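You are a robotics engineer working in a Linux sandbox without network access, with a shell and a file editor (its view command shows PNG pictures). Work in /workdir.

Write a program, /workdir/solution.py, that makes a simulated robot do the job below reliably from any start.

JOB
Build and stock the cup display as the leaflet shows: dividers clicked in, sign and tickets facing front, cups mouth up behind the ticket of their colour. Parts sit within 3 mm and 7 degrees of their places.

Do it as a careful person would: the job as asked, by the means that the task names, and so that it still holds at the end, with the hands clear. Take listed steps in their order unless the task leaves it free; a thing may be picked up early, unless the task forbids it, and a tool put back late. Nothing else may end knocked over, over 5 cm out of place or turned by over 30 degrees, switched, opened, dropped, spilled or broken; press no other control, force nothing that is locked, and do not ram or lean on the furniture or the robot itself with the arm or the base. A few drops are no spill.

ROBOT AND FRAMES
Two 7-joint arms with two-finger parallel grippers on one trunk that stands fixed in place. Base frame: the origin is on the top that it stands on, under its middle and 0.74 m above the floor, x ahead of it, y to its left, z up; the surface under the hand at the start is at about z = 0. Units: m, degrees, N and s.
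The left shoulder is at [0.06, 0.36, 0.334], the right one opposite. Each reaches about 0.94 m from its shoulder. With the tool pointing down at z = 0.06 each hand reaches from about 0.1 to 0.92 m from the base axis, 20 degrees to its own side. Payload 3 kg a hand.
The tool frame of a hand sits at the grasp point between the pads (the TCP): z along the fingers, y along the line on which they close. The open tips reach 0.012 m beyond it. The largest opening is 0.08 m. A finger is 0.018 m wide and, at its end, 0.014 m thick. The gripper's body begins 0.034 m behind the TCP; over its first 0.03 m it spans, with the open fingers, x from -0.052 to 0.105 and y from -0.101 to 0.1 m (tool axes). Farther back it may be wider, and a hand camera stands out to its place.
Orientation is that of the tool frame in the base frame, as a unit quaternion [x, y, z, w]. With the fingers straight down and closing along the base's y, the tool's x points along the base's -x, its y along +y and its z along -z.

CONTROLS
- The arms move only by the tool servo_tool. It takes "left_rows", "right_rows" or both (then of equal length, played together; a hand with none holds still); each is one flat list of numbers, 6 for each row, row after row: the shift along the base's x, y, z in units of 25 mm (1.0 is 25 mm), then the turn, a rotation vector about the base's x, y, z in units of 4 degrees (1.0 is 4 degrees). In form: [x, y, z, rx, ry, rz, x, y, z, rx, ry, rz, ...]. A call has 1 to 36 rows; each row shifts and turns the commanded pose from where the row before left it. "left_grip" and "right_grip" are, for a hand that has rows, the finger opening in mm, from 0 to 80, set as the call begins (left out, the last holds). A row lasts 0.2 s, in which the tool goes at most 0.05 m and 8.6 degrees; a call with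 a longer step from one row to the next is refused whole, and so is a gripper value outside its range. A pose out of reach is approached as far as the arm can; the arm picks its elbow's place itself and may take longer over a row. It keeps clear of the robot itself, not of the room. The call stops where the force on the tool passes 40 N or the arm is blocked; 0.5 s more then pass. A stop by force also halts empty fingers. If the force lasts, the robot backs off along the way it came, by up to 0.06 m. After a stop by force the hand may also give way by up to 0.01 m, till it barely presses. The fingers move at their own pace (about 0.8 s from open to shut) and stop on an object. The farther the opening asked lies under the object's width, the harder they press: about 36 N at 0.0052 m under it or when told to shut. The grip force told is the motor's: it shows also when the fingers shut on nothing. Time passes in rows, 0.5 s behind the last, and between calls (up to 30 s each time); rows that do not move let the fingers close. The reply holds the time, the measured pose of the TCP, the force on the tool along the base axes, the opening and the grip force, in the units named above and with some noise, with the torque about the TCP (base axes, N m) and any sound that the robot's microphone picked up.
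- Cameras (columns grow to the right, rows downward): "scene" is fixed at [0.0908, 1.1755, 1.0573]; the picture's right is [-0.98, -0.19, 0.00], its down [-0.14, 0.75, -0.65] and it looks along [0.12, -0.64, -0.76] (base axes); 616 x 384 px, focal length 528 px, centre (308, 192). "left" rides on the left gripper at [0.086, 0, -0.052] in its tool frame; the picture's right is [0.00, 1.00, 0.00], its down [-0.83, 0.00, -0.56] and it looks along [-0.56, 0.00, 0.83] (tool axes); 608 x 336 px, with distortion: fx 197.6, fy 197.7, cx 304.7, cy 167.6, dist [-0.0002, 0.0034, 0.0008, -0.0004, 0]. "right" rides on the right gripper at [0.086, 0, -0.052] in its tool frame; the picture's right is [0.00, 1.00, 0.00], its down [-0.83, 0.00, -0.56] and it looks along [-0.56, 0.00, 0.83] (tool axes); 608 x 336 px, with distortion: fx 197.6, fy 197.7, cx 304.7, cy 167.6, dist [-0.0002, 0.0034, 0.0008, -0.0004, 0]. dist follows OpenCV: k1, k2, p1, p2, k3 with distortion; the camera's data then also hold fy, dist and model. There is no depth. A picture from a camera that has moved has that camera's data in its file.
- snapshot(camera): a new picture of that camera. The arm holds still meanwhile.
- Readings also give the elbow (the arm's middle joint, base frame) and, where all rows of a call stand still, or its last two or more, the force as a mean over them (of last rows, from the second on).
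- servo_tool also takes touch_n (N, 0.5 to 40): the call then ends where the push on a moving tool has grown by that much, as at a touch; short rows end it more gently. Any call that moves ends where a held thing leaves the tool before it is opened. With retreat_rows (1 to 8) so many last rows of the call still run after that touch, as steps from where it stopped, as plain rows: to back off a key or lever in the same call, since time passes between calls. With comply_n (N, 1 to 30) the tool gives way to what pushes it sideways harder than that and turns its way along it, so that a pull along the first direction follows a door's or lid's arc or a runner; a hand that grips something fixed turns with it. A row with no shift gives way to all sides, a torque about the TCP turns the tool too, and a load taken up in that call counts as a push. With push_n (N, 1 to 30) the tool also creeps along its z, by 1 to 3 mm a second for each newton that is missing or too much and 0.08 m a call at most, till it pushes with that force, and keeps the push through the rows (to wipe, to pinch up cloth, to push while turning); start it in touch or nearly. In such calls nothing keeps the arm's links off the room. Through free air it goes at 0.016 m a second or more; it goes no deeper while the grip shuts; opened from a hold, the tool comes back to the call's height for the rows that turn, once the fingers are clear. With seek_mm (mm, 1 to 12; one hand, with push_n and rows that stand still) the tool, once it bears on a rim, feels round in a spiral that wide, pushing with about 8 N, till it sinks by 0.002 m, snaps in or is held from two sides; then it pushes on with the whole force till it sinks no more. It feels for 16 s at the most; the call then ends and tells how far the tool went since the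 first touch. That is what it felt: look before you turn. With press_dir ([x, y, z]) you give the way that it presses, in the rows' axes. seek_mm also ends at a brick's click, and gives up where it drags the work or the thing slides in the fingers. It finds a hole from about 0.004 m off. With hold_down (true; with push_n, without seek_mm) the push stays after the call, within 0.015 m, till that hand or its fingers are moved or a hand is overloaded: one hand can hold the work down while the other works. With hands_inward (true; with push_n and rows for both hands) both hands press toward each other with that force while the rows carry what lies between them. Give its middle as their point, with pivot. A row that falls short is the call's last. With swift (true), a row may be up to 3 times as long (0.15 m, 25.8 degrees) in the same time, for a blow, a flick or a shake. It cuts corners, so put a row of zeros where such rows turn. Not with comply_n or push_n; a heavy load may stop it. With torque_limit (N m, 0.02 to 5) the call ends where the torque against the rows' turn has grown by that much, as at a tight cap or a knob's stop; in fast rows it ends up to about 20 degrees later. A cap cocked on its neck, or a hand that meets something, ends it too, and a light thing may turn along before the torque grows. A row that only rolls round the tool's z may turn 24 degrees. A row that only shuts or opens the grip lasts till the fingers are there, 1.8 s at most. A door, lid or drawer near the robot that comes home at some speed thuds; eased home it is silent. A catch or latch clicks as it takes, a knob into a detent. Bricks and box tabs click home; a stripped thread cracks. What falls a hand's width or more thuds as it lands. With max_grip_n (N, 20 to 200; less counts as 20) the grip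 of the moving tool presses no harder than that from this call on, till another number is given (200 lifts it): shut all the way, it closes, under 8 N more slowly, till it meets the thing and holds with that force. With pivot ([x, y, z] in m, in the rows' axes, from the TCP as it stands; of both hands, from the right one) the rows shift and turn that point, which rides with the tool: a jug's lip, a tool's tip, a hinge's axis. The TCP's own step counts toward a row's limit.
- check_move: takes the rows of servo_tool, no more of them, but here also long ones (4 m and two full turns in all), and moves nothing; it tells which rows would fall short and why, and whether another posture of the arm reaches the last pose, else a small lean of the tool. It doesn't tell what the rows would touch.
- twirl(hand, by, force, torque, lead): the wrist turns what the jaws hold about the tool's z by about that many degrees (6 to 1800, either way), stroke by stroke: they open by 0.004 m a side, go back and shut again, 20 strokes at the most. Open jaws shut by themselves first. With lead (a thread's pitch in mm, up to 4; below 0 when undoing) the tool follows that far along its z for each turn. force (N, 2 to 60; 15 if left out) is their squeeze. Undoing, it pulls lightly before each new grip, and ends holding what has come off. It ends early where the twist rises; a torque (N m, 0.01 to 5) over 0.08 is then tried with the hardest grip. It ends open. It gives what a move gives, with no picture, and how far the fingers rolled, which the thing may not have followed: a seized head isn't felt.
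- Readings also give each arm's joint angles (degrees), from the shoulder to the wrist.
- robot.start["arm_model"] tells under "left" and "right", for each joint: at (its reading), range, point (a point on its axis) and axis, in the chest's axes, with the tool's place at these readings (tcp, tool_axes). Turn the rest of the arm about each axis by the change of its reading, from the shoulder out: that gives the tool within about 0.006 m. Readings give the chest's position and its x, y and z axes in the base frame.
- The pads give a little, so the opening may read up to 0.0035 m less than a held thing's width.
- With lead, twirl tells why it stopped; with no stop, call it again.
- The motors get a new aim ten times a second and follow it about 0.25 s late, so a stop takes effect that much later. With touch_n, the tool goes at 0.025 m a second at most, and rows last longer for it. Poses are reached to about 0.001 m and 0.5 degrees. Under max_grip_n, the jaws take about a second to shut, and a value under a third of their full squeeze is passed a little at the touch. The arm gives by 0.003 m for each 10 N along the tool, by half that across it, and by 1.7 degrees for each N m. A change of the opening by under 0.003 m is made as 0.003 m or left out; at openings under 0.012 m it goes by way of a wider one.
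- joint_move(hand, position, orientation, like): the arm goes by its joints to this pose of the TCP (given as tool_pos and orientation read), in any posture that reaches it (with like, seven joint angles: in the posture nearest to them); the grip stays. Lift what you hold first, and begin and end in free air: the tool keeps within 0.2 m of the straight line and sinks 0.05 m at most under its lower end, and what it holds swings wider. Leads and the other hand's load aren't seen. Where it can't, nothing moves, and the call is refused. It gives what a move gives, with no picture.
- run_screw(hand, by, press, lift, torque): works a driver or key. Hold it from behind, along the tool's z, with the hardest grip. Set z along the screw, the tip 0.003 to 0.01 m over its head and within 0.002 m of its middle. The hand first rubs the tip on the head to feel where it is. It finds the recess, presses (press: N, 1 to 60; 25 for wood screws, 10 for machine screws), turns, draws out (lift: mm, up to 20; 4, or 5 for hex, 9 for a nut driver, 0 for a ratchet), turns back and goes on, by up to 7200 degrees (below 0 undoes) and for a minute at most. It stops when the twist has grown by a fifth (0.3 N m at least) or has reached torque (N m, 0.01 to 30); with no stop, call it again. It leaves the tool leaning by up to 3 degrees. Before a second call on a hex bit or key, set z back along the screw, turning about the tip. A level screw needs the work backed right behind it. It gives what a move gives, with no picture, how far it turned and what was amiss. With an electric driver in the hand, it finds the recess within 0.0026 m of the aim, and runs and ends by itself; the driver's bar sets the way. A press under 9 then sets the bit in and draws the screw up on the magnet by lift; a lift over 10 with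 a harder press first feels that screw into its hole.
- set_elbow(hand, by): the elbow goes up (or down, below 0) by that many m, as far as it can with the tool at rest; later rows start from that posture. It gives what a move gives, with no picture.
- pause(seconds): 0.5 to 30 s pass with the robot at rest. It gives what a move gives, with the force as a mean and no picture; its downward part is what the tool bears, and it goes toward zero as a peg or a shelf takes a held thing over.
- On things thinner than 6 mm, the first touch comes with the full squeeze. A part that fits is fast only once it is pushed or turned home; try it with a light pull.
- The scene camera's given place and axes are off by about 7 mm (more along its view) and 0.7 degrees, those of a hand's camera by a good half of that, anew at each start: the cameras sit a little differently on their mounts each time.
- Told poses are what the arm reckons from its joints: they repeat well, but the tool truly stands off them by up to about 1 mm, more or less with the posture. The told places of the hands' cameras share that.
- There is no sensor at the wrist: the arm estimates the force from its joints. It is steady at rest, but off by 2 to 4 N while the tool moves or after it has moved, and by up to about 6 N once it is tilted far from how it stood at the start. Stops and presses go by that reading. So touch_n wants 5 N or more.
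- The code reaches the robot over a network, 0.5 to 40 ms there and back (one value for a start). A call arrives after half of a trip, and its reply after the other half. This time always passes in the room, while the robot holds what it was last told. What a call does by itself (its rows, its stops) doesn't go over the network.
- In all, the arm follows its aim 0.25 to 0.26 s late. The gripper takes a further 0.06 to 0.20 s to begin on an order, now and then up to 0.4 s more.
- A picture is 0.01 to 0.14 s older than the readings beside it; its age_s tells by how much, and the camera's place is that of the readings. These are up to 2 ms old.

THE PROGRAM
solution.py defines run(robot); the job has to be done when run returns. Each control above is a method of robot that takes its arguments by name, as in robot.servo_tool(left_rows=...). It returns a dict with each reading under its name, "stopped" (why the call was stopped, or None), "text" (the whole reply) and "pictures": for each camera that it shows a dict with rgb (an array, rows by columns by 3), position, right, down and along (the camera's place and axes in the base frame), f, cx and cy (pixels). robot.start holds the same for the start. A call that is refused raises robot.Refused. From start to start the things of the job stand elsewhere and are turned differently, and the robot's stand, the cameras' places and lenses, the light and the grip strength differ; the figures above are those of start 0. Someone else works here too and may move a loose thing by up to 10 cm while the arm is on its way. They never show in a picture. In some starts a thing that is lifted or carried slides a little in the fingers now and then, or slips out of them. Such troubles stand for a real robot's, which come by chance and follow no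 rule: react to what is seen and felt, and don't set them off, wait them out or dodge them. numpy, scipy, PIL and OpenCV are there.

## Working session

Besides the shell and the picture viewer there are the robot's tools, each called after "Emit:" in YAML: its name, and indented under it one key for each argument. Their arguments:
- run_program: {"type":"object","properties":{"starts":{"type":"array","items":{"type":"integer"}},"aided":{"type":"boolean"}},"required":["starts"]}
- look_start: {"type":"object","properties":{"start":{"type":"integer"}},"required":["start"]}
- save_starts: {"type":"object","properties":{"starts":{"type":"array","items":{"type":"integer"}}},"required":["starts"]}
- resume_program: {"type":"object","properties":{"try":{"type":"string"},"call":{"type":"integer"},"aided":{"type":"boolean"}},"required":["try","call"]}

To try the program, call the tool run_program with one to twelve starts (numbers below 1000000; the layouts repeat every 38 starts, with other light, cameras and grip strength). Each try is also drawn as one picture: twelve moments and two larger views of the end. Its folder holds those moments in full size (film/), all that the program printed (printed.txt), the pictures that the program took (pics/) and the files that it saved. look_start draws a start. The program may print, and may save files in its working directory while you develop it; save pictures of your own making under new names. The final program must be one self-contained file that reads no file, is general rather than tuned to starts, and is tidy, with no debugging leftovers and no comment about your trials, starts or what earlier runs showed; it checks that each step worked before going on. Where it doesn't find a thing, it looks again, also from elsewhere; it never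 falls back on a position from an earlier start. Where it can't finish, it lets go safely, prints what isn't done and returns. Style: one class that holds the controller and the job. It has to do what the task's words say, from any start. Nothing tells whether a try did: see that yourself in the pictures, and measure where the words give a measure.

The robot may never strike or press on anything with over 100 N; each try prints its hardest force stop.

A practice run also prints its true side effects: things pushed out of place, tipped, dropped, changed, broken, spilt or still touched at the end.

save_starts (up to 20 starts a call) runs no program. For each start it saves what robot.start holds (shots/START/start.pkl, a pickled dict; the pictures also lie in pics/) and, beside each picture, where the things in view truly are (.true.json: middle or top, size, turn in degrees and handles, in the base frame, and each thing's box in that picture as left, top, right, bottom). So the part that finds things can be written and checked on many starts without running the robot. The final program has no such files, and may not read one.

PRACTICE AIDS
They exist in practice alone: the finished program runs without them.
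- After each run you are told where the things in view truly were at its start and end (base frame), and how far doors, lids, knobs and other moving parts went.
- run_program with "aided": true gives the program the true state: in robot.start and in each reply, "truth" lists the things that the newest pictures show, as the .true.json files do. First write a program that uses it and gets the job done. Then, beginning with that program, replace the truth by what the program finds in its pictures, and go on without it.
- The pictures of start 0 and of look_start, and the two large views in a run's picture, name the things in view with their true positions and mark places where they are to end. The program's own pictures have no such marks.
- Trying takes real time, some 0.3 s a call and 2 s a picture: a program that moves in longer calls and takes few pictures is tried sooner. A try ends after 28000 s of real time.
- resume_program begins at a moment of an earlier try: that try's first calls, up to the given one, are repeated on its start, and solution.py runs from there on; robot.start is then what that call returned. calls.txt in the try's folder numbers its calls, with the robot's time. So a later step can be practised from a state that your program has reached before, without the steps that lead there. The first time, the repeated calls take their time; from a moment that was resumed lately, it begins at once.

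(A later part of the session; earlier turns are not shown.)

```bash
cd /workdir && cat src/a_geom.py src/b_model.py src/c_grasp.py
```

```text
"""Builds and stocks the paper cup display with two arms and their hand cameras.

Poses are 4 x 4 matrices in the base frame, lengths are in metres. A flat part's own frame has
x along its length, y out of its printed face and z up.
"""
import contextlib
import copy
import functools
import itertools
from types import SimpleNamespace

import cv2
import numpy as np
from scipy import fft, ndimage
from scipy.spatial.transform import Rotation

MM = 0.001
FAR = 0.03
HANDS = ("left", "right")
OTHER = {"left": "right", "right": "left"}


# ---------------------------------------------------------------- poses

def frame(position=(0, 0, 0), rotation=np.eye(3)):
    pose = np.eye(4)
    pose[:3, :3], pose[:3, 3] = rotation, position
    return pose


def shift(x=0.0, y=0.0, z=0.0):
    return frame((x, y, z))


def turn(axis, degrees):
    return frame(rotation=Rotation.from_euler(axis, degrees, degrees=True).as_matrix())


def planar(x, y, yaw, z=0.0):
    return shift(x, y, z) @ turn("z", yaw)


def yaw_of(pose):
    return np.degrees(np.arctan2(pose[1, 0], pose[0, 0]))


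def inverse(pose):
    return frame(-pose[:3, :3].T @ pose[:3, 3], pose[:3, :3].T)


def apply(pose, points):
    return np.asarray(points) @ pose[:3, :3].T + pose[:3, 3]


def step_between(start, end):
    """The shift and the rotation vector (degrees) that lead from one pose to another."""
    spin = Rotation.from_matrix(end[:3, :3] @ start[:3, :3].T).as_rotvec(degrees=True)
    return end[:3, 3] - start[:3, 3], spin


def nudged(pose, change):
    """The pose shifted and turned (radians) along its own axes."""
    return pose @ frame(change[:3], Rotation.from_rotvec(change[3:6]).as_matrix())


def dot(a, b):
    return (a * b).sum(-1)


def cross(a, b):
    return a[..., (1, 2, 0)] * b[..., (2, 0, 1)] - a[..., (2, 0, 1)] * b[..., (1, 2, 0)]


def norm(a):
    return np.sqrt(dot(a, a))


def unit(a):
    return a / np.maximum(norm(a), 1e-12)[..., None]


DOWN = turn("y", 180)


# ---------------------------------------------------------------- the arms

# Modified Denavit-Hartenberg rows (a, d, twist in quarter turns) of the right arm, which the left mirrors.
LINKS = ((0, 0.333, 0), (0, 0, -1), (0, 0.316, 1), (0.0825, 0, 1),
         (-0.0825, 0.384, -1), (0, 0, 1), (0.088, 0, 1), (0, 0.207, 0))
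ARM_BASE = np.array([0.06, -0.36, 0.001])
MIRROR = {"right": np.ones(3), "left": np.array([1.0, -1.0, 1.0])}
HAND_MOUNT = np.radians(225)
READING_SIGN = np.array([1, 1, 1, -1, 1, -1, 1])
READING_ZERO = np.array([0, 0, 0, 0, 0, 180, 45])
JOINT_LOW = np.radians([-164, -99, -164, -174, -164, 1, -164])
JOINT_HIGH = np.radians([164, 99, 164, -6, 164, 213, 164])
JOINT_LEVER = np.array([0.8, 0.8, 0.5, 0.5, 0.25, 0.25, 0.15])
RAISED = np.radians([0, -25, 0, -115, 0, 90, 45])

# Spheres that fill the links: link, centre in its frame, radius.
LINK_SPHERES = np.array([
    (0, 0, -.08, 0, .06), (0, 0, -.03, 0, .06), (0, 0, 0, -.12, .06), (0, 0, 0, -.17, .06),
    (0, 0, -.025, -.07, .06), (1, 0, 0, .03, .06), (1, 0, 0, .08, .06), (1, 0, -.12, 0, .06),
    (1, 0, -.17, 0, .06), (1, 0, -.07, .025, .06), (2, 0, 0, -.06, .05), (2, 0, 0, -.1, .06),
    (2, .08, .06, 0, .055), (2, .08, .02, 0, .055), (2, .04, .03, -.035, .055), (3, 0, 0, .02, .055),
    (3, 0, 0, .06, .055), (3, -.08, .095, 0, .06), (3, -.08, .06, 0, .055), (3, -.04, .035, .03, .055),
    (4, 0, .055, 0, .052), (4, 0, .075, 0, .052), (4, 0, 0, -.22, .06), (4, 0, .05, -.18, .05),
    (4, 0, .075, -.14, .035), (4, 0, .082, -.11, .033), (4, 0, .087, -.08, .033), (4, 0, .09, -.05, .035),
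    (5, 0, 0, 0, .055), (5, .088, .035, 0, .05), (5, .088, -.01, 0, .05), (5, .045, 0, 0, .05),
    (6, 0, 0, .08, .048), (6, .045, .045, .083, .028)])
SPHERE_LINK = LINK_SPHERES[:, 0].astype(int)

# Spheres that fill the gripper's body, its side box and the camera: centre in the tool frame, radius.
BODY_SPHERES = np.array(
    [(0, y, z, .021) for y in np.linspace(-.081, .081, 9) for z in (-.055, -.082)]
    + [(x, y, -.044, .010) for y in np.linspace(-.088, .088, 13) for x in (-.008, .008)]
    + [(-.040, y, z, .014) for y in np.linspace(-.034, .034, 5) for z in (-.049, -.066)]
    + [(x, y, -.045, .006) for x in (-.014, .014) for y in (-.096, .096)]
    + [(-.048, y, -.043, .005) for y in (-.039, .039)]
    + [(.090, y, -.058, .021) for y in (-.004, .004)]
    + [(0, 0, -.09, .033), (.04, 0, -.077, .012), (.06, 0, -.069, .012)])

# Spheres that fill one finger, measured from its pad.
FINGER_SPHERES = np.array(
    [(x, y, .008, .004) for x in (-.005, .005) for y in (.004, .010)]
    + [(x, y, z, r) for x in (-.002, .002) for y, z, r in (
        (.007, .002, .007), (.007, -.004, .007), (.0105, -.014, .008), (.014, -.022, .009), (.018, -.03, .01))])


def hand_spheres(opening):
    finger = FINGER_SPHERES + (0, opening / 2, 0, 0)
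    return np.vstack([BODY_SPHERES, finger, finger * (1, -1, 1, 1)])


LINK_OFFSETS = np.array([turn("x", 90 * twist) @ shift(a, 0, d) for a, d, twist in LINKS])


def link_frames(hand, joints):
    """Axes and origins of the seven links and the tool for each row of joint angles."""
    angles = np.c_[np.atleast_2d(joints), np.full(np.size(joints) // 7, -HAND_MOUNT)].T[..., None]
    cos, sin, mirror = np.cos(angles), np.sin(angles), MIRROR[hand]
    poses = np.repeat(LINK_OFFSETS[:, None], angles.shape[1], 1)
    x, y = LINK_OFFSETS[:, None, :, 0], LINK_OFFSETS[:, None, :, 1]
    poses[..., 0], poses[..., 1] = cos * x + sin * y, cos * y - sin * x
    for link in range(1, 8):
        poses[link] = poses[link - 1] @ poses[link]
    poses = poses.swapaxes(0, 1)
    axes = poses[..., :3, :3] * mirror[:, None]
    axes[:, -1] *= mirror
    return axes, (poses[..., :3, 3] + ARM_BASE) * mirror


def tool_pose(hand, joints):
    axes, origins = link_frames(hand, joints)
    return frame(origins[0, -1], axes[0, -1])


def arm_spheres(hand, joints, on_tool):
    """Centres (posture, sphere, 3) and radii of the links' spheres and of those riding on the tool."""
    axes, origins = link_frames(hand, joints)
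    links = origins[:, SPHERE_LINK] + np.einsum("nkij,kj->nki", axes[:, SPHERE_LINK], LINK_SPHERES[:, 1:4])
    riding = origins[:, -1:] + on_tool[:, :3] @ axes[:, -1].transpose(0, 2, 1)
    return np.concatenate([links, riding], 1), np.r_[LINK_SPHERES[:, 4], on_tool[:, 3]]


def limit_gap(joints):
    return np.minimum(joints - JOINT_LOW, JOINT_HIGH - joints).min(-1)


def postures(hand, pose, count=140):
    """Joint angles that reach the tool pose, solved in closed form for a range of last joint angles."""
    mirror = MIRROR[hand]
    position, axes = pose[:3, 3] * mirror, pose[:3, :3] * mirror[:, None] * mirror
    q7 = np.linspace(JOINT_LOW[6], JOINT_HIGH[6], count)
    roll = (q7 - HAND_MOUNT)[:, None]
    x6, y6 = np.cos(roll) * axes[:, 0] - np.sin(roll) * axes[:, 1], -axes[:, 2]
    y5 = -cross(x6, y6)
    to_shoulder = ARM_BASE + (0, 0, 0.333) - position - 0.207 * y6 + 0.088 * x6
    upper, fore = np.hypot(0.316, 0.0825), np.hypot(0.384, 0.0825)
    along_x, along_y = dot(to_shoulder, x6), dot(to_shoulder, y6)
    with np.errstate(invalid="ignore"):
        q4 = np.arccos((upper ** 2 + fore ** 2 - dot(to_shoulder, to_shoulder)) / (2 * upper * fore))
        q4 -= np.pi + np.arctan2(0.0825, 0.316) + np.arctan2(0.0825, 0.384)
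        c4, s4 = np.cos(q4), np.sin(q4)
        side = np.sign(0.0825 - 0.0825 * c4 - 0.316 * s4)
        spread = np.arccos((0.0825 * s4 - 0.316 * c4 - 0.384) / np.hypot(along_x, along_y))
    found = []
    for wrist, shoulder in itertools.product((1, -1), repeat=2):
        q6 = (np.arctan2(along_x, along_y) + wrist * spread + 0.5) % (2 * np.pi) - 0.5
        c6, s6 = np.cos(q6)[:, None], np.sin(q6)[:, None]
        x5, z5 = c6 * x6 - s6 * y6, s6 * x6 + c6 * y6
        q5 = np.arctan2(-dot(to_shoulder, y5) * side, dot(to_shoulder, x5) * side)
        x4 = np.cos(q5)[:, None] * x5 - np.sin(q5)[:, None] * y5
        x3, z3 = c4[:, None] * x4 - s4[:, None] * z5, s4[:, None] * x4 + c4[:, None] * z5
        q2 = shoulder * np.arccos(np.clip(z3[:, 2], -1, 1))
        q1 = np.arctan2(shoulder * z3[:, 1], shoulder * z3[:, 0])
        z2 = np.stack([-np.sin(q1), np.cos(q1), 0 * q1], 1)
        q3 = np.arctan2(dot(x3, z2), dot(x3, cross(z2, z3)))
        found.append(np.stack([q1, q2, q3, q4, q5, q6, q7], 1))
    found = np.vstack(found)
    return found[limit_gap(found) > 0.02]


def follow(hand, joints, goal, steps=2):
    """Where each posture ends when its tool goes straight to the goal, and whether it gets there."""
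    joints = np.array(joints, ndmin=2)
    sign = MIRROR[hand][1]
    for left in [*range(steps, 0, -1), 1, 1]:
        axes, origins = link_frames(hand, joints)
        spin = cross(axes[:, -1].swapaxes(1, 2), goal[:3, :3].T).sum(1) / 2
        error = np.hstack([goal[:3, 3] - origins[:, -1], 0.3 * spin])
        pivots = sign * axes[:, :7, :, 2]
        jacobian = np.concatenate([cross(pivots, origins[:, -1:] - origins[:, :7]), 0.3 * pivots], 2)
        damped = jacobian.transpose(0, 2, 1) @ jacobian + 1e-4 * np.eye(6)
        joints = joints + (jacobian @ np.linalg.solve(damped, error[..., None] / left))[..., 0]
    return joints, norm(error) < 0.5 * MM


# ---------------------------------------------------------------- distances

def solid(pose, half, rounding=0.0):
    """A box whose upright edges may be rounded, as one row of numbers that ends with its bounds."""
    extent = np.abs(pose[:3, :3]) @ half
    return np.r_[inverse(pose)[:3].ravel(), half, rounding, pose[:3, 3] - extent, pose[:3, 3] + extent]


def post(x, y, bottom, top, radius):
    return solid(shift(x, y, (bottom + top) / 2), (radius, radius, (top - bottom) / 2), radius)


def solid_gaps(centres, radii, solids):
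    """The gap between each sphere and the nearest solid, up to FAR."""
    solids, flat = np.asarray(solids), centres.reshape(-1, 3)
    sizes = np.broadcast_to(radii, centres.shape[:-1]).ravel()
    near = np.ones((len(flat), len(solids)), bool)
    for axis in range(3):
        along = flat[:, axis, None]
        near &= (along + (sizes + FAR)[:, None] > solids[:, 16 + axis])
        near &= (along - (sizes + FAR)[:, None] < solids[:, 19 + axis])
    sphere, which = np.nonzero(near)
    rows = solids[which]
    to_local, rounding = rows[:, :12].reshape(-1, 3, 4), rows[:, 15]
    local = np.einsum("nij,nj->ni", to_local[..., :3], flat[sphere]) + to_local[..., 3]
    x, y, z = (np.abs(local) - rows[:, 12:15]).T
    x, y = x + rounding, y + rounding
    level = np.hypot(np.maximum(x, 0), np.maximum(y, 0)) + np.minimum(np.maximum(x, y), 0) - rounding
    distance = np.hypot(np.maximum(level, 0), np.maximum(z, 0)) + np.minimum(np.maximum(level, z), 0)
    gaps = np.full(len(flat), FAR)
    np.minimum.at(gaps, sphere, distance - sizes[sphere])
    return gaps.reshape(centres.shape[:-1])


def sphere_gaps(centres, radii, others, other_radii):
    """The least gap between two sets of spheres, for each posture."""
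    centres, others = centres.astype(np.float32), others.astype(np.float32)
    squares = dot(centres, centres)[..., None] + dot(others, others)[..., None, :]
    squares -= 2 * centres @ np.swapaxes(others, -1, -2)
    gaps = np.sqrt(np.maximum(squares, 0)) - (radii[:, None] + other_radii).astype(np.float32)
    return gaps.min((-1, -2), initial=FAR)


# ---------------------------------------------------------------- the room and the kit

TABLE = solid(shift(0.4, 0, -0.5), (2, 2, 0.5))
WALLS = [solid(shift(1.33, 0, 0), (0.5, 2, 2)), solid(shift(-0.95, 0, 0), (0.5, 2, 2)),
         solid(shift(0, 1.5, 0), (2, 0.45, 2)), solid(shift(0, -1.5, 0), (2, 0.45, 2))]
BENCH = (0.05, -0.6), (0.66, 0.9)
NOT_YET_SEEN = [solid(shift(0.4, 0, 0), (2, 2, 0.16)), solid(shift(1.08, 0, 0), (0.5, 2, 0.28))]
LOW_THINGS = solid(shift(0.4, 0, 0), (2, 2, 0.055))
# The arms' feet and the mast between them, with the berth that the arms keep from them.
ROBOT_SOLIDS = np.array(
    [post(0.06, y, -0.1, 0.16, 0.104) for y in (-0.36, 0.36)]
    + [solid(shift(-0.03, y, 0), (0.09, 0.12, 0.145), 0.03) for y in (-0.36, 0.36)]
    + [post(0, 0, -0.1, 0.07, 0.053), solid(shift(-0.016, 0, 0.087), (0.099, 0.032, 0.023)),
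       solid(shift(0, 0, 0.1) @ turn("y", -12.5) @ shift(z=0.5), (0.03, 0.03, 0.5), 0.03)])
ARM_MARGIN = 0.015
TRAVEL_MARGIN = 0.015

SIZE = {"divider": np.array([140, 4, 46]) * MM, "stop": np.array([52, 5, 50]) * MM,
        "ticket": np.array([52, 5, 36]) * MM, "sign": np.array([220, 4, 150]) * MM,
        "cup": np.array([58, 58, 60]) * MM}
SEAT, SLOT_DEPTH = 6 * MM, 13 * MM
LANES = {"red": 70 * MM, "yellow": 0.0, "green": -70 * MM}
DIVIDER_ROWS = np.array([-105, -35, 35, 105]) * MM
SLOT_ROW = {"ticket": -98 * MM, "stop": -76 * MM, "sign": 81 * MM}
CUP_ROWS = (-35 * MM, 35 * MM)
KIT = {"divider": 4, "stop": 3, "ticket": 3, "cup": 6, "sign": 1}
RACK_SLOTS = {kind: [shift(x * MM, y * MM, 5 * MM + SIZE[kind][2] / 2) for x in (-68, 0, 68)]
              for kind, y in (("ticket", 24), ("stop", -24))}
LIFT = {"divider": 0.07, "stop": 0.06, "ticket": 0.06, "cup": 0.08, "sign": 0.08}
BACK_OFF = 0.07
ENTRY_PITCH = {"divider": 6.5, "stop": 6.5, "ticket": 6.5, "sign": 4.5}
ENTRY_INSET, RIM_TOUCH = 3.5 * MM, 4 * MM
PROBES = np.array([0, 1.2, -1.2, 2.4, -2.4, 0.6, -0.6, 1.8, -1.8, 3.4, -3.4]) * MM
TOLERANCE = {"cup": 1.9 * MM, "ticket": 5 * MM, "sign": 2.6 * MM}
ATTEMPTS = 6

# What each kind of thing fills, as boxes in its own frame: centre, half size and rounding in mm.
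SHAPES = {
    "divider": [((0, 0, 0), (70, 2, 23), 0), ((0, 0, -17), (70, 6, 6), 0)],
    "stop": [((0, 0, 0), (26, 2.5, 25), 0)],
    "ticket": [((0, 0, 0), (26, 2.5, 18), 0)],
    "sign": [((0, 0, 0), (110, 2, 75), 0)],
    "cup": [((0, 0, 0), (29, 29, 30), 29)],
    "tray": [((0, 0, 3), (75, 123, 3), 0), ((-88.5, 0, 10), (18.5, 123, 10), 0),
             ((81.5, 0, 10), (11.5, 123, 10), 0)],
    "rack": [((0, 0, 9), (104, 42, 9), 0)],
    "holder": [((0, 0, 9), (121, 25, 9), 0)],
}


def thing(kind, pose, colour=None, stand=None):
    return SimpleNamespace(kind=kind, pose=pose, colour=colour, place=None, stand=stand, home=pose)


def places_in(tray):
    """Where the leaflet puts each part, in the order of its steps."""
    spots = [("divider", None, 0, y, 0) for y in DIVIDER_ROWS]
    spots += [("stop", None, SLOT_ROW["stop"], y, 90) for y in LANES.values()]
    spots += [("ticket", colour, SLOT_ROW["ticket"], y, 90) for colour, y in LANES.items()]
    spots += [("cup", colour, x, y, 0) for x in CUP_ROWS for colour, y in LANES.items()]
    spots += [("sign", None, SLOT_ROW["sign"], 0, 90)]
    return [SimpleNamespace(kind=kind, colour=colour, lane=y, slotted=kind != "cup", item=None,
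                            pose=tray @ planar(x, y, yaw, SEAT + SIZE[kind][2] / 2))
            for kind, colour, x, y, yaw in spots]


def pitched(kind, side, along, across, sink, pitch):
    """A part's pose in the frame of its place, one lower corner leading and `sink` below the slot's lip."""
    corner = SIZE[kind] / 2 * (side, 0, -1)
    return (frame(corner + (side * along, across, SLOT_DEPTH)) @ turn("y", side * pitch)
            @ shift(z=-sink) @ frame(-corner))


def slot_offsets(kind, side, pose):
    """The `along`, `across` and `sink` of a pitched pose."""
    corner = SIZE[kind] / 2 * (side, 0, -1)
    offset = apply(pose, corner) - corner
    sink = (SLOT_DEPTH - offset[2]) / pose[2, 2]
    crossing = offset + sink * pose[:3, 2]
    return side * crossing[0], crossing[1], sink


def solids_of(item):
    return [solid(item.pose @ frame(np.array(centre) * MM), np.array(half) * MM, rounding * MM)
            for centre, half, rounding in SHAPES[item.kind]]


def leaflet_solid(foot):
    return solid(foot @ turn("x", 28) @ shift(0, -0.08, 0.155), (0.22, 0.085, 0.16))


def part_spheres(kind, pose):
    """Spheres that fill a part."""
    if kind == "rack":
        grid = [(x, y, 0.012) for x in np.linspace(-0.095, 0.095, 15) for y in (-0.033, 0.033)]
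        return np.c_[apply(pose, grid), np.full(len(grid), 0.011)]
    if kind == "cup":
        return np.c_[apply(pose, [(0, 0, -0.006), (0, 0, 0.012)]), (0.03, 0.032)]
    length, _, height = SIZE[kind] / 2 - 5 * MM
    xs, zs = (np.linspace(-half, half, int(half / 0.011) + 2) for half in (length, height))
    grid = [(x, 0, z) for x in xs for z in zs]
    return np.c_[apply(pose, grid), np.full(len(grid), 7 * MM)]


CAMERA = shift(0.086, 0, -0.052) @ turn("y", -34.2) @ turn("z", 90)


# ---------------------------------------------------------------- grasps

def grasp(pose, width, spare, cost, sides=(1, -1), drop=0.0, release=8 * MM, force=200):
    """A tool pose in the part's frame. Either of `sides` may lead into a slot, to be let go `drop` above its seat."""
    return SimpleNamespace(pose=pose, width=width, opening=width + spare, release=width + release,
                           wide=min(width + 30 * MM, 0.078), cost=cost, sides=sides, drop=drop, force=force)


def usable(kind, holds):
    """The grasps in which the gripper's body keeps off the part, cheapest first."""
    body = solids_of(thing(kind, np.eye(4)))
    return sorted((hold for hold in holds
                   if solid_gaps(apply(hold.pose, BODY_SPHERES[:, :3]), BODY_SPHERES[:, 3], body).min() > 4 * MM),
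                  key=lambda hold: hold.cost)


@functools.cache
def grasps_from_above(kind):
    """Grasps of an upright part. Long parts are taken near one end, so that they do not pivot on their leading corner."""
    length, thickness, height = SIZE[kind]
    found = []
    if kind == "cup":
        for lean, heading, depth, flip in itertools.product((0, 15, -15, 30, -30), range(15, 360, 30), (7, 0), (0, 180)):
            wall = turn("z", heading) @ shift(0, 27 * MM, height / 2 - 1 * MM) @ turn("x", -8) @ shift(z=-depth * MM)
            pose = wall @ turn("y", lean) @ turn("z", flip) @ DOWN
            found.append(grasp(pose, 3 * MM, 12 * MM, abs(lean) / 25 + 0.8 * (depth < 7), release=10 * MM, force=20))
        return usable(kind, found)
    depths = {"divider": (9, 2), "stop": (7,), "ticket": (5,), "sign": (15,)}[kind]
    offsets = {"divider": (25, 15, 40), "sign": (70, 55)}.get(kind, (0, 12))
    for lean, offset, side, depth, spare, flip in itertools.product(
            (0, 12, -12, 24, -24, 36, -36), offsets, (1, -1), depths, (16, 9), (0, 180)):
        if offset or side > 0:
            pose = shift(side * offset * MM, 0, height / 2 - depth * MM) @ turn("y", lean) @ turn("z", flip)
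            cost = abs(lean) / 40 + 0.6 * offsets.index(offset) + 0.8 * (depth < depths[0]) + 0.5 * (spare < 16)
            found.append(grasp(pose @ DOWN, thickness, spare * MM, cost, (side,) if offsets[0] else (1, -1)))
    if kind in ("stop", "ticket"):
        for lean, offset, above, spare, flip in itertools.product(
                (0, 10, -10, 15, -15, 20, -20, 25, -25, 30, -30, 35, -35), (0, 4, -4), (-1, 2.5), (12, 2), (90, -90)):
            pose = shift(0, offset * MM, height / 2 + above * MM) @ turn("x", lean) @ turn("z", flip)
            cost = 0.4 + abs(lean) / 40 + abs(offset) / 8 + 0.5 * (above > 0) + 0.2 * (spare < 12)
            found.append(grasp(pose @ DOWN, length, spare * MM, cost, drop=6 * MM, release=3 * MM, force=30))
    return usable(kind, found)


def grasps_when_fallen(item):
    """Grasps of a part that lies on its side, away from its top so that the other hand can take it there."""
    length, _, height = SIZE[item.kind]
    ground = inverse(item.pose) @ planar(*item.pose[:2, 3], yaw_of(item.pose), item.pose[2, 3] - 4 * MM)
    found = []
    if item.kind == "divider":
        for offset, side, lean, spare, flip in itertools.product((0, 15, 30), (1, -1), (0, 10, 20, 30), (14, 7), (0, 180)):
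            tips = 12.5 * MM * np.cos(np.radians(lean)) + 9 * MM * np.sin(np.radians(lean))
            pose = ground @ shift(side * offset * MM, 0, tips) @ turn("y", side * lean) @ turn("z", flip) @ DOWN
            found.append(grasp(pose, height, spare * MM, lean / 30 + offset / 20 + (spare < 14)))
    return usable(item.kind, found)


def fingertip_on(end, hold):
    """The tool pose, turned as in the grasp, at which one shut finger rests on the middle of a divider's top."""
    axes = (end @ hold.pose)[:3, :3]
    tip = (np.clip(-0.05 * axes[2, 0], -9 * MM, 9 * MM), 7 * MM, 12 * MM)
    return frame(apply(end, SIZE["divider"] / 2 * UP) - axes @ tip, axes)


def alike(kind, pose):
    """The poses in which a part looks the same."""
    return [pose @ turn("z", angle) for angle in range(0, 360, 30)] if kind == "cup" else [pose]


def upright(item):
    return item.pose[2, 2] > 0.9


def hands_apart(first, second):
    """Whether one hand can come to its grasp and the other can leave its own without their touching."""
    def swept(hold, opening, backs):
        spheres = hand_spheres(opening)
        spheres[:len(BODY_SPHERES), 3] += 5 * MM
        return (np.vstack([apply(hold.pose @ shift(z=-back), spheres[:, :3]) for back in backs]),
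                np.tile(spheres[:, 3], len(backs)))

    backs = (0, 0.015, 0.035)
    return min(sphere_gaps(*swept(first, first.width, (0,)), *swept(second, second.wide, backs)),
               sphere_gaps(*swept(first, first.opening, backs), *swept(second, second.width, (0,)))) > 5 * MM


def meeting_poses(giver, first, second):
    """Poses of a part in the air at which both tools point down and toward each other."""
    giving, taking = first.pose[:3, 2], second.pose[:3, 2]
    toward = (0, -1 if giver == "left" else 1, 0)
    facing = Rotation.align_vectors([toward, (0, 0, -1)], [unit(giving - taking), unit(giving + taking + 1e-3)])[0]
    for swing, heading in itertools.product((20, -10, 50), (0, 30, -30)):
        yield planar(0.38, 0, heading, 0.36) @ turn("y", -swing) @ frame(rotation=facing.as_matrix())
```

```bash
cd /workdir && cat src/d_sight.py
```

```text
# ---------------------------------------------------------------- pictures

def view_of(hand, picture, tool, mount, opening, riding):
    """A hand camera's picture in logarithms, with a mask of what the spheres riding on the tool leave free."""
    image = np.log(cv2.GaussianBlur(np.asarray(picture["rgb"], np.float32), (0, 0), 0.7) + 10)
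    view = SimpleNamespace(hand=hand, tool=tool, pose=tool @ mount, image=image, opening=opening,
                           dist=picture.get("dist", np.zeros(5)),
                           focal=np.array([picture["f"], picture.get("fy", picture["f"])]),
                           centre=np.array([picture["cx"], picture["cy"]]))
    view.free = np.pad(np.ones(np.array(image.shape[:2]) - 6, np.uint8), 3)
    centres = apply(inverse(mount), riding[:, :3])
    for (column, row), depth, radius in zip(pixels_of(view, centres), centres[:, 2], riding[:, 3]):
        if depth > 0.03 and column > -500:
            cv2.circle(view.free, (round(column), round(row)), round(view.focal[0] * (radius + 4 * MM) / depth), 0, -1)
    return view


def pixels_of(view, points):
    """Where points in the camera's own frame show in its picture; far outside it if they do not."""
    x, y, z = np.moveaxis(points, -1, 0)
    x, y = x / np.maximum(z, 1e-3), y / np.maximum(z, 1e-3)
    k1, k2, p1, p2, k3 = view.dist
    square = x * x + y * y
    radial = 1 + square * (k1 + square * (k2 + square * k3))
    bent = np.stack([x * radial + 2 * p1 * x * y + p2 * (square + 2 * x * x),
                     y * radial + 2 * p2 * x * y + p1 * (square + 2 * y * y)], -1)
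    return np.where(((z > 0.01) & (square < 4))[..., None], view.centre + view.focal * bent, -1000)


def project(view, points):
    return pixels_of(view, apply(inverse(view.pose), points))


def sampled(image, pixels):
    grid = np.asarray(pixels, np.float32)
    values = cv2.remap(image, grid.reshape(len(grid), -1, 2), None, cv2.INTER_LINEAR)
    return values.reshape(grid.shape[:-1] + image.shape[2:])


# ---------------------------------------------------------------- how things look

# Mixtures of the logarithms of red, green and blue, in units of a contrast that is just plain to see.
LIGHT = np.array([0.5, 0.4, 0.1]) / 0.04
WARM = np.array([1.0, 0.0, -1.0]) / 0.06
PAPER = np.array([0.3, 1.0, -0.3]) / 0.05
TINTS = {"red": np.array([10.0, -10.0, 0.0]), "yellow": np.array([3.0, 7.0, -10.0]), "green": np.array([-20.0, 20.0, 0.0])}
# The logarithms of red and of blue over green.
HUES = {"red": (1.1, -0.05), "yellow": (0.3, -1.15), "green": (-0.7, -0.4), None: (0.0, 0.0), "wood": (0.4, -0.5)}
X, Y, UP = np.eye(3)
# The parts of a row that describes one sample of an edge.
POINT, TANGENT, TOWARD, FACING, ALSO_FACING, TINT = (slice(first, first + 3) for first in range(0, 18, 3))


def edge(start, end, toward, tint, facing=UP, also_facing=None):
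    """Samples of a line (mm) across which `tint` rises in the direction `toward`, to a camera on the side `facing`."""
    start, end = np.array(start, float), np.array(end, float)
    count = max(int(min(norm(end - start) / 2, 1.6 * norm(end - start) ** 0.5)), 1)
    points = start + (np.arange(count)[:, None] + 0.5) / count * (end - start)
    rest = np.r_[unit(end - start), toward, facing, facing if also_facing is None else also_facing, tint]
    return np.c_[points * MM, np.tile(rest, (count, 1))]


def outline(corners, tint):
    """Samples round a flat face within which `tint` is higher."""
    normal = unit(cross(corners[1] - corners[0], corners[2] - corners[1]))
    return np.vstack([edge(start, end, cross(normal, unit(end - start)), tint, normal)
                      for start, end in zip(corners, np.roll(corners, -1, 0))])


def rectangle(x, y, z, half_x, half_y):
    return np.array([(x + a * half_x, y + b * half_y, z) for a, b in ((-1, -1), (1, -1), (1, 1), (-1, 1))], float)


def circle(radius, z):
    angles = np.linspace(0, 2 * np.pi, 48, endpoint=False)
    return np.c_[radius * np.cos(angles), radius * np.sin(angles), np.full(len(angles), z)]


def silhouette(profile, half, tint, above=-np.inf):
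    """Samples of the edges of a plate with a convex (x, z) profile, each to be seen where just one of its faces is."""
    starts = np.insert(np.array(profile, float), 1, 0, 1)
    ends, lines = np.roll(starts, -1, 0), []
    normals = unit(cross(Y, ends - starts))
    for (start, end, normal, before), side in itertools.product(zip(starts, ends, normals, np.roll(normals, 1, 0)), (1, -1)):
        lines.append(edge(start - half * Y, start + half * Y, -normal - before, tint, side * normal, -side * before))
        lines += [edge(start + half * face, end + half * face, -normal - face, tint, side * normal, -side * face)
                  for face in (Y, -Y)]
    lines = np.vstack(lines)
    return lines[lines[:, 2] > above * MM]


def ridge(start, end, z):
    """Samples along both sides of the bright top face of a thin upright plate."""
    return np.vstack([edge((start, 2.2 * side, z), (end, 2.2 * side, z), -side * Y, LIGHT) for side in (1, -1)])


def pad_edges(opening):
    """The edges of the dark finger pads, in the tool frame."""
    inner = opening / 2 / MM
    return np.vstack([line for side in (1, -1) for line in (
        edge((9, side * (inner + 9.05), -4), (9, side * (inner + 9.05), 8), side * Y, LIGHT / 4, X),
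        edge((9, side * (inner + 1), 9.6), (9, side * (inner + 8), 9.6), UP, LIGHT / 4, X))])


def moved(edges, pose):
    turned = edges[:, 3:15].reshape(-1, 3) @ pose[:3, :3].T
    return np.c_[apply(pose, edges[:, POINT]), turned.reshape(-1, 12), edges[:, TINT]]


DIVIDER_PROFILE = [(-70, -23), (70, -23), (70, 7), (68.8, 13.1), (65.3, 18.3), (60.1, 21.8), (54, 23),
                   (-62, 23), (-67.5, 20.5), (-70, 15)]


def guise_of(item):
    """The name under which `looks` knows a thing as it is now."""
    if item.kind == "divider" and not upright(item):
        return "lying divider"
    return f"{item.colour} ticket" if item.kind == "ticket" else item.kind


def block(half, bottom, top):
    return [(-half, bottom), (half, bottom), (half, top), (-half, top)]


@functools.cache
def looks(guise):
    """How a thing rests on the table, the level edges by which it is sought and those by which it is measured."""
    def known(rest, sought, edges=None, yaws=(0, 180), variants=(np.eye(4), turn("z", 180)), merit=0.6):
        return SimpleNamespace(rest=rest, sought=moved(sought, rest), edges=sought if edges is None else edges,
                               yaws=np.arange(*yaws, 0.2 / np.abs(sought[:, :2]).max()), variants=variants, merit=merit)

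    if guise == "tray":
        slots = [rectangle(SLOT_ROW[card] / MM, lane / MM, 18.3, 2.3, 25.8)
                 for card in ("stop", "ticket") for lane in LANES.values()]
        slots.append(rectangle(SLOT_ROW["sign"] / MM, 0, 18.3, 2, 110.2))
        return known(np.eye(4), np.vstack([outline(slot, -LIGHT / 2) for slot in slots]), yaws=(-60, 60), variants=[np.eye(4)])
    if guise == "leaflet":
        corners = np.array([(-212, -30, 10), (-212, 0, 6), (212, 0, 6), (212, -30, 10)])
        foot = np.vstack([edge(start, end, cross(unit(end - start), UP), PAPER) for start, end in zip(corners, corners[1:])])
        return known(np.eye(4), foot, yaws=(60, 120), variants=[np.eye(4)], merit=0.5)
    if guise == "cup":
        rim = np.vstack([outline(circle(29.6, 29.5), LIGHT), outline(circle(25.7, 29.5), -LIGHT)])
        return known(shift(z=0.03), rim, yaws=(0, 1), variants=[np.eye(4)], merit=0.5)
    if guise == "lying divider":
        face = np.array([(x, 6 if z < 0 else 2, z) for x, z in DIVIDER_PROFILE[::-1]])
        grooves = [edge((-68, 6 * side, -16), (68, 6 * side, -16), -UP, LIGHT, side * Y) for side in (1, -1)]
        foot = silhouette(block(70, -23, -16), 6, LIGHT)
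        edges = np.vstack([*grooves, silhouette(DIVIDER_PROFILE, 2, LIGHT, -15), foot[foot[:, 2] < -16.5 * MM]])
        return known(shift(z=4 * MM) @ turn("x", 96), np.vstack([outline(face, LIGHT), grooves[0]]), edges, (0, 360))
    if guise == "divider":
        blade, top = silhouette(DIVIDER_PROFILE, 2, 3 * WARM, -15), ridge(-62, 56, 23)
        foot = silhouette(block(70, -23, -16), 6, 3 * WARM)
        return known(shift(z=0.023), top, np.vstack([top, blade[np.abs(blade[:, 3]) < 1], foot[foot[:, 4] != 0]]),
                     variants=[turn("z", flip) @ shift(x=along * MM) for flip in (0, 180) for along in (-7, 0, 7)])
    if guise == "sign":
        band = outline(np.array([(110, 2, 2), (-110, 2, 2), (-110, 2, 75), (110, 2, 75)]), TINTS["red"])
        top = outline(rectangle(0, 0, 75, 110, 2.2), LIGHT)
        return known(shift(z=0.08), top, np.vstack([top, band]))
    if guise == "rack":
        return known(np.eye(4), outline(rectangle(0, 0, 12, 104, 42), WARM / 2), silhouette(block(104, 0, 18), 42, WARM), merit=0.5)
    colour, _, kind = guise.rpartition(" ")
    length, thickness, height = SIZE[kind] / MM / 2
    return known(shift(z=height * MM), silhouette(block(length, -height, height), thickness, TINTS.get(colour, -2 * WARM), 14 - height))


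# ---------------------------------------------------------------- finding and fitting

def slopes(views, grid, height, tint):
    """The views' mean direction in which a tint rises on a level plane, as complex numbers no longer than one."""
    total, weights = 0, 1e-3
    for view in views:
        points = apply(inverse(view.pose), np.dstack([*grid, np.full_like(grid[0], height)])).astype(np.float32)
        pixels = pixels_of(view, points)
        level = sampled(view.image @ np.float32(tint), pixels)
        slope = (cv2.Sobel(level, -1, 0, 1) + 1j * cv2.Sobel(level, -1, 1, 0)) / 8
        weight = sampled(view.free, pixels) * (view.pose[2, 3] - height) ** 2 / dot(points, points) ** 2 / 10
        total, weights = total + weight * slope / np.hypot(np.abs(slope), 1), weights + weight
    return total / np.maximum(weights, 0.5)


def candidates(views, edges, low, high, yaws, count):
    """The likeliest planar poses of some level edges between two corners, each with its score."""
    cell = 2 * MM
    rim = int(np.abs(edges[:, :2]).max() * 1.2 / cell) + 2
    shape = [fft.next_fast_len(int((b - a) / cell) + 2 * rim + 1) for a, b in zip(low, high)]
    grid = np.array(low, np.float32)[:, None, None] + (np.indices(shape, np.float32) - rim) * cell
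    edges = edges[np.abs(edges[:, 5]) < 0.2]
    layers, layer_of = np.unique(np.c_[np.round(edges[:, 2] / cell) * cell, np.abs(edges[:, TINT])], axis=0, return_inverse=True)
    layers = [edges[layer_of.ravel() == index] for index in range(len(layers))]
    spectra = [fft.fft2(slopes(views, grid, layer[:, 2].mean(), layer[0, TINT]).astype(np.complex64)) for layer in layers]
    best, best_yaw = np.zeros(shape), np.zeros(shape)
    for yaw in yaws:
        product = 0
        for layer, spectrum in zip(layers, spectra):
            turned, stamp = moved(layer, turn("z", yaw)), np.zeros(shape, np.complex64)
            rising = unit(turned[:, 6:8]) @ (1, 1j) * np.sign(layer[:, TINT] @ layer[0, TINT])
            np.add.at(stamp, tuple(np.round(turned[:, :2] / cell).astype(int).T), rising)
            product = product + spectrum * fft.fft2(stamp).conj()
        score = fft.ifft2(product).real / len(edges)
        best_yaw[score > best], best = yaw, np.maximum(best, score)
    inside = (grid[0] >= low[0]) & (grid[0] <= high[0]) & (grid[1] >= low[1]) & (grid[1] <= high[1])
    peaks = np.argwhere(inside & (best > 0) & (best == ndimage.maximum_filter(best * inside, 9)))
    peaks = sorted(map(tuple, peaks), key=lambda peak: -best[peak])[:count]
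    return [(best[peak], planar(grid[0][peak], grid[1][peak], best_yaw[peak])) for peak in peaks]


def match(view, edges, pose, reach, masked=True):
    """The edge samples in sight and, for each, the pixel within `reach` metres at which the picture shows it."""
    placed = moved(edges, pose)
    sight = view.pose[:3, 3] - placed[:, POINT]
    pixels = project(view, placed[:, POINT])
    ahead = project(view, placed[:, POINT] + 1e-4 * placed[:, TANGENT]) - pixels
    inward = project(view, placed[:, POINT] + 1e-4 * placed[:, TOWARD]) - pixels
    seen = np.minimum(dot(placed[:, FACING], sight), dot(placed[:, ALSO_FACING], sight)) > 0
    seen &= (sampled(view.free | (not masked), pixels) > 0) & (norm(ahead) > 3e-5 * view.focal[0] / norm(sight))
    if not seen.any():
        return None
    pixels, ahead, edges, sight = pixels[seen], unit(ahead[seen]), edges[seen], sight[seen]
    normals = ahead[:, ::-1] * (1, -1)
    normals *= np.sign(dot(normals, inward[seen]))[:, None]
    spread = np.clip(reach * view.focal[0] / norm(sight), 1.2, 12)[:, None]
    steps = np.arange(-np.ceil(spread.max()) - 1.5, np.ceil(spread.max()) + 1.6, 0.5)
    lines = pixels[:, None] + steps[:, None] * normals[:, None]
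    profile = dot(sum(sampled(view.image, lines + aside * ahead[:, None]) for aside in (-1.2, 0, 1.2)) / 3, edges[:, None, TINT])
    slope, steps = (profile[:, 3:] - profile[:, :-3]) / 1.5, (steps[3:] + steps[:-3]) / 2
    before, peak, after, steps = slope[:, :-2], slope[:, 1:-1], slope[:, 2:], steps[1:-1]
    merit = np.where((peak >= before) & (peak > after) & (np.abs(steps) <= spread + 0.3),
                     np.sqrt(np.maximum(peak, 0)) * np.exp(-(steps / spread) ** 2 / 2), 0)
    best = np.arange(len(merit)), merit.argmax(1)
    offset = steps[best[1]] + 0.25 * (before - after)[best] / np.minimum((before + after - 2 * peak)[best], -1e-6)
    strength = np.where(merit[best] > 0, np.maximum(peak[best], 0), 0)
    offset = np.where(strength > 0, offset, 0)
    return SimpleNamespace(view=view, points=edges[:, POINT], pixels=pixels + offset[:, None] * normals, normals=normals,
                           weight=strength ** 2 / (strength ** 2 + 0.5), offset=offset, seen=seen)


def misfit(found, pose):
    """How far (pixels) the matched samples lie off, and how that changes as the thing or the camera is nudged."""
    view = found.view
    relative = inverse(view.pose) @ pose
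    points = apply(relative, found.points)
    pull = np.c_[found.normals, -dot(found.normals, points[:, :2]) / points[:, 2]] * view.focal[0] / points[:, 2:]
    own = pull @ relative[:3, :3]
    return (dot(found.pixels - pixels_of(view, points), found.normals),
            np.c_[own, cross(found.points, own)], -np.c_[pull, cross(points, pull)])


def robust_step(rows, errors, weights, stiffness, start, noise):
    """The change that best removes the errors, heedless of outliers, against springs that are stretched by `start`."""
    change = np.zeros(rows.shape[1])
    for scale in (4, 2, 1, 1, 1):
        trust = weights / (1 + ((errors - rows @ change) / (scale * noise)) ** 2) ** 2
        change = np.linalg.solve(rows.T * trust @ rows + np.diag(stiffness), rows.T * trust @ errors - stiffness * start)
    return change


def sliding(pose):
    """The nudges with which a thing slides and turns on a level top."""
    x, y, z = pose[:3, :3]
    return np.array([np.r_[x, 0, 0, 0], np.r_[y, 0, 0, 0], np.r_[0, 0, 0, z * 10]]).T


def freedom_of(guise, pose):
    """The nudges that a thing at rest allows: a cup need not turn, and the sign may lean in its holder."""
    if guise == "cup":
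        return sliding(pose)[:, :2]
    return np.c_[sliding(pose), (0, 0, 0, 8, 0, 0)] if guise == "sign" else sliding(pose)


def fitted(views, edges, pose, freedom=None, reaches=(3, 2, 1.5), leeway=5 * MM):
    """The pose near the given one at which the edges fit the views best."""
    freedom = sliding(pose) if freedom is None else freedom
    total = np.zeros(freedom.shape[1])
    for reach in reaches:
        matches = [found for view in views if (found := match(view, edges, pose, reach * MM))]
        if matches:
            errors, rows, _ = (np.concatenate(part) for part in zip(*(misfit(found, pose) for found in matches)))
            weights = np.concatenate([found.weight for found in matches])
            change = robust_step(rows @ freedom, errors, weights, np.full(len(total), leeway ** -2), total, 0.8)
            pose, total = nudged(pose, freedom @ change), total + change
    return pose


def support(views, edges, pose):
    """The share of the edges in sight that the views bear out, and how much evidence that is."""
    matches = [found for view in views if (found := match(view, edges, pose, 1.5 * MM))]
    nearness = [norm(found.view.pose[:3, 3] - pose[:3, 3]) ** -4 for found in matches]
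    shown = sum(near * (found.weight * (np.abs(found.offset) < 1.3)).sum() for near, found in zip(nearness, matches))
    return shown / max(sum(near * len(found.weight) for near, found in zip(nearness, matches)), 1e-9), shown


def align_by_pads(views):
    """Corrects one camera's views roughly, by the finger pads, which stay put in the mean of its pictures."""
    mean, edges = copy.copy(views[0]), pad_edges(views[0].opening)
    mean.image, mean.free, mean.pose = sum(view.image for view in views) / len(views), mean.free | 1, CAMERA
    fits = [fitted([mean], edges, frame(CAMERA[:3, :3] @ offset * MM), np.eye(6)[:, :3], (4, 3, 1.5))
            for offset in itertools.product((0, -5, 5), (0, -5, 5), (0, -7, 7, -14, 14))]
    tool = max(fits, key=lambda fit: support([mean], edges, fit)[0])
    for view in views:
        view.pose = view.tool @ inverse(tool) @ CAMERA


def calibrated(views, tray):
    """How each camera sits on its hand, from the pads and the tray together, and the tray's pose."""
    mounts = {hand: next((inverse(view.tool) @ view.pose for view in views if view.hand == hand), CAMERA)
              for hand in HANDS}
    stiffness, total = np.r_[np.full(3, 0.05), np.tile(np.repeat((6 * MM, 0.006), 3), 2)] ** -2, np.zeros(15)
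    for reach in (5, 4, 3, 2, 2, 1.5):
        blocks = [np.zeros((0, 17))]
        for view in views:
            targets = [(match(view, pad_edges(view.opening), view.tool, 1.5 * MM, masked=False), view.tool,
                        4 / sum(other.hand == view.hand for other in views), 0)]
            if norm(view.pose[:2, 3] - tray[:2, 3]) < 0.3:
                targets.append((match(view, looks("tray").edges, tray, reach * MM), tray, 0.1, 1))
            for found, pose, weight, free in targets:
                if found:
                    errors, own, camera = misfit(found, pose)
                    blocks.append(np.c_[errors, weight * found.weight, free * own @ sliding(pose),
                                        camera * (view.hand == "left"), camera * (view.hand == "right")])
        table = np.vstack(blocks)
        change = robust_step(table[:, 2:], table[:, 0], table[:, 1], stiffness, total, 0.5 * reach)
        total, tray = total + change, nudged(tray, sliding(tray) @ change[:3])
        mounts = {hand: nudged(mounts[hand], part) for hand, part in zip(HANDS, change[3:].reshape(2, 6))}
        for view in views:
            view.pose = view.tool @ mounts[view.hand]
    return mounts, tray


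def measured(views, guise, pose, reaches=(3, 2, 1.5)):
    """The pose near the given one that fits a thing best, with its support."""
    pose = fitted(views, looks(guise).edges, pose, freedom_of(guise, pose), reaches)
    share, evidence = support(views, looks(guise).edges, pose)
    return SimpleNamespace(pose=pose, share=share, evidence=evidence)


def sightings(views, guise, low, high, count):
    """The fits, best first, of the things of one guise that the views show between two corners of the table."""
    model, found = looks(guise), []
    for score, pose in candidates(views, model.sought, low, high, model.yaws, count):
        if score > model.merit - 0.25:
            fit = max((measured(views, guise, pose @ model.rest @ variant, (4, 3, 2, 1.5)) for variant in model.variants),
                      key=lambda fit: fit.evidence)
            fit.merit = (score + fit.share) / 2
            found.append(fit)
    return sorted((fit for fit in found if fit.merit > model.merit), key=lambda fit: -fit.merit)


def hues_at(views, points, normals):
    """The logarithms of red and of blue over green, against the table's grey, wherever the views show the points."""
    found = [np.zeros((0, 2))]
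    for view in views:
        pixels = project(view, points)
        seen = (dot(unit(view.pose[:3, 3] - points), normals) > 0.25) & (sampled(view.free, pixels) > 0)
        colours = sampled(view.image, pixels)[seen] - np.median(view.image[::8, ::8], (0, 1))
        found.append(colours[:, ::2] - colours[:, 1:2])
    return np.vstack(found)


def colour_of(views, pose):
    """The colour that a cup's wall mostly shows, if any."""
    points = np.vstack([circle(27, 20), circle(25.5, 10)]) * MM
    hues = hues_at(views, apply(pose, points), (unit(points * (1, 1, 0)) - 0.14 * UP) @ pose[:3, :3].T)
    nearest = norm(hues[:, None] - np.array(list(HUES.values()))).argmin(1)
    votes = np.bincount(nearest, minlength=len(HUES))[:len(LANES)]
    return list(HUES)[votes.argmax()] if votes.max() > 0.25 * len(hues) else None


def columns_over(views, low, high):
    """The x, y and height of what looks brown or red from wherever it is seen, between two corners of the table."""
    axes = [np.arange(a, b, 0.02) for a, b in zip(low, high)] + [np.arange(0.01, 0.2, 0.015)]
    points = np.stack(np.meshgrid(*axes, indexing="ij"), -1).reshape(-1, len(axes[2]), 3)
    hits, misses = 0, 0
    for view in views:
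        warmth = view.image[..., 0] - view.image[..., 1]
        warm = cv2.dilate(np.uint8(warmth - np.median(warmth) > 0.2), np.ones((13, 13), np.uint8))
        pixels = project(view, points)
        seen = sampled(view.free, pixels) * (norm(points - view.pose[:3, 3]) < 0.5)
        hits, misses = hits + seen * sampled(warm, pixels), misses + seen * sampled(1 - warm, pixels)
    filled = (hits > 1) & (misses == 0)
    return np.c_[points[:, 0, :2], (filled * points[..., 2]).max(1)][filled[:, 0]]


def looking_at(x, y, azimuth=0, lean=12, distance=0.38):
    """The tool pose from which the hand's camera looks down at a spot on the table."""
    return planar(x, y, azimuth) @ turn("y", -lean) @ shift(z=distance) @ turn("y", 34) @ DOWN @ frame(-CAMERA[:3, 3])
```

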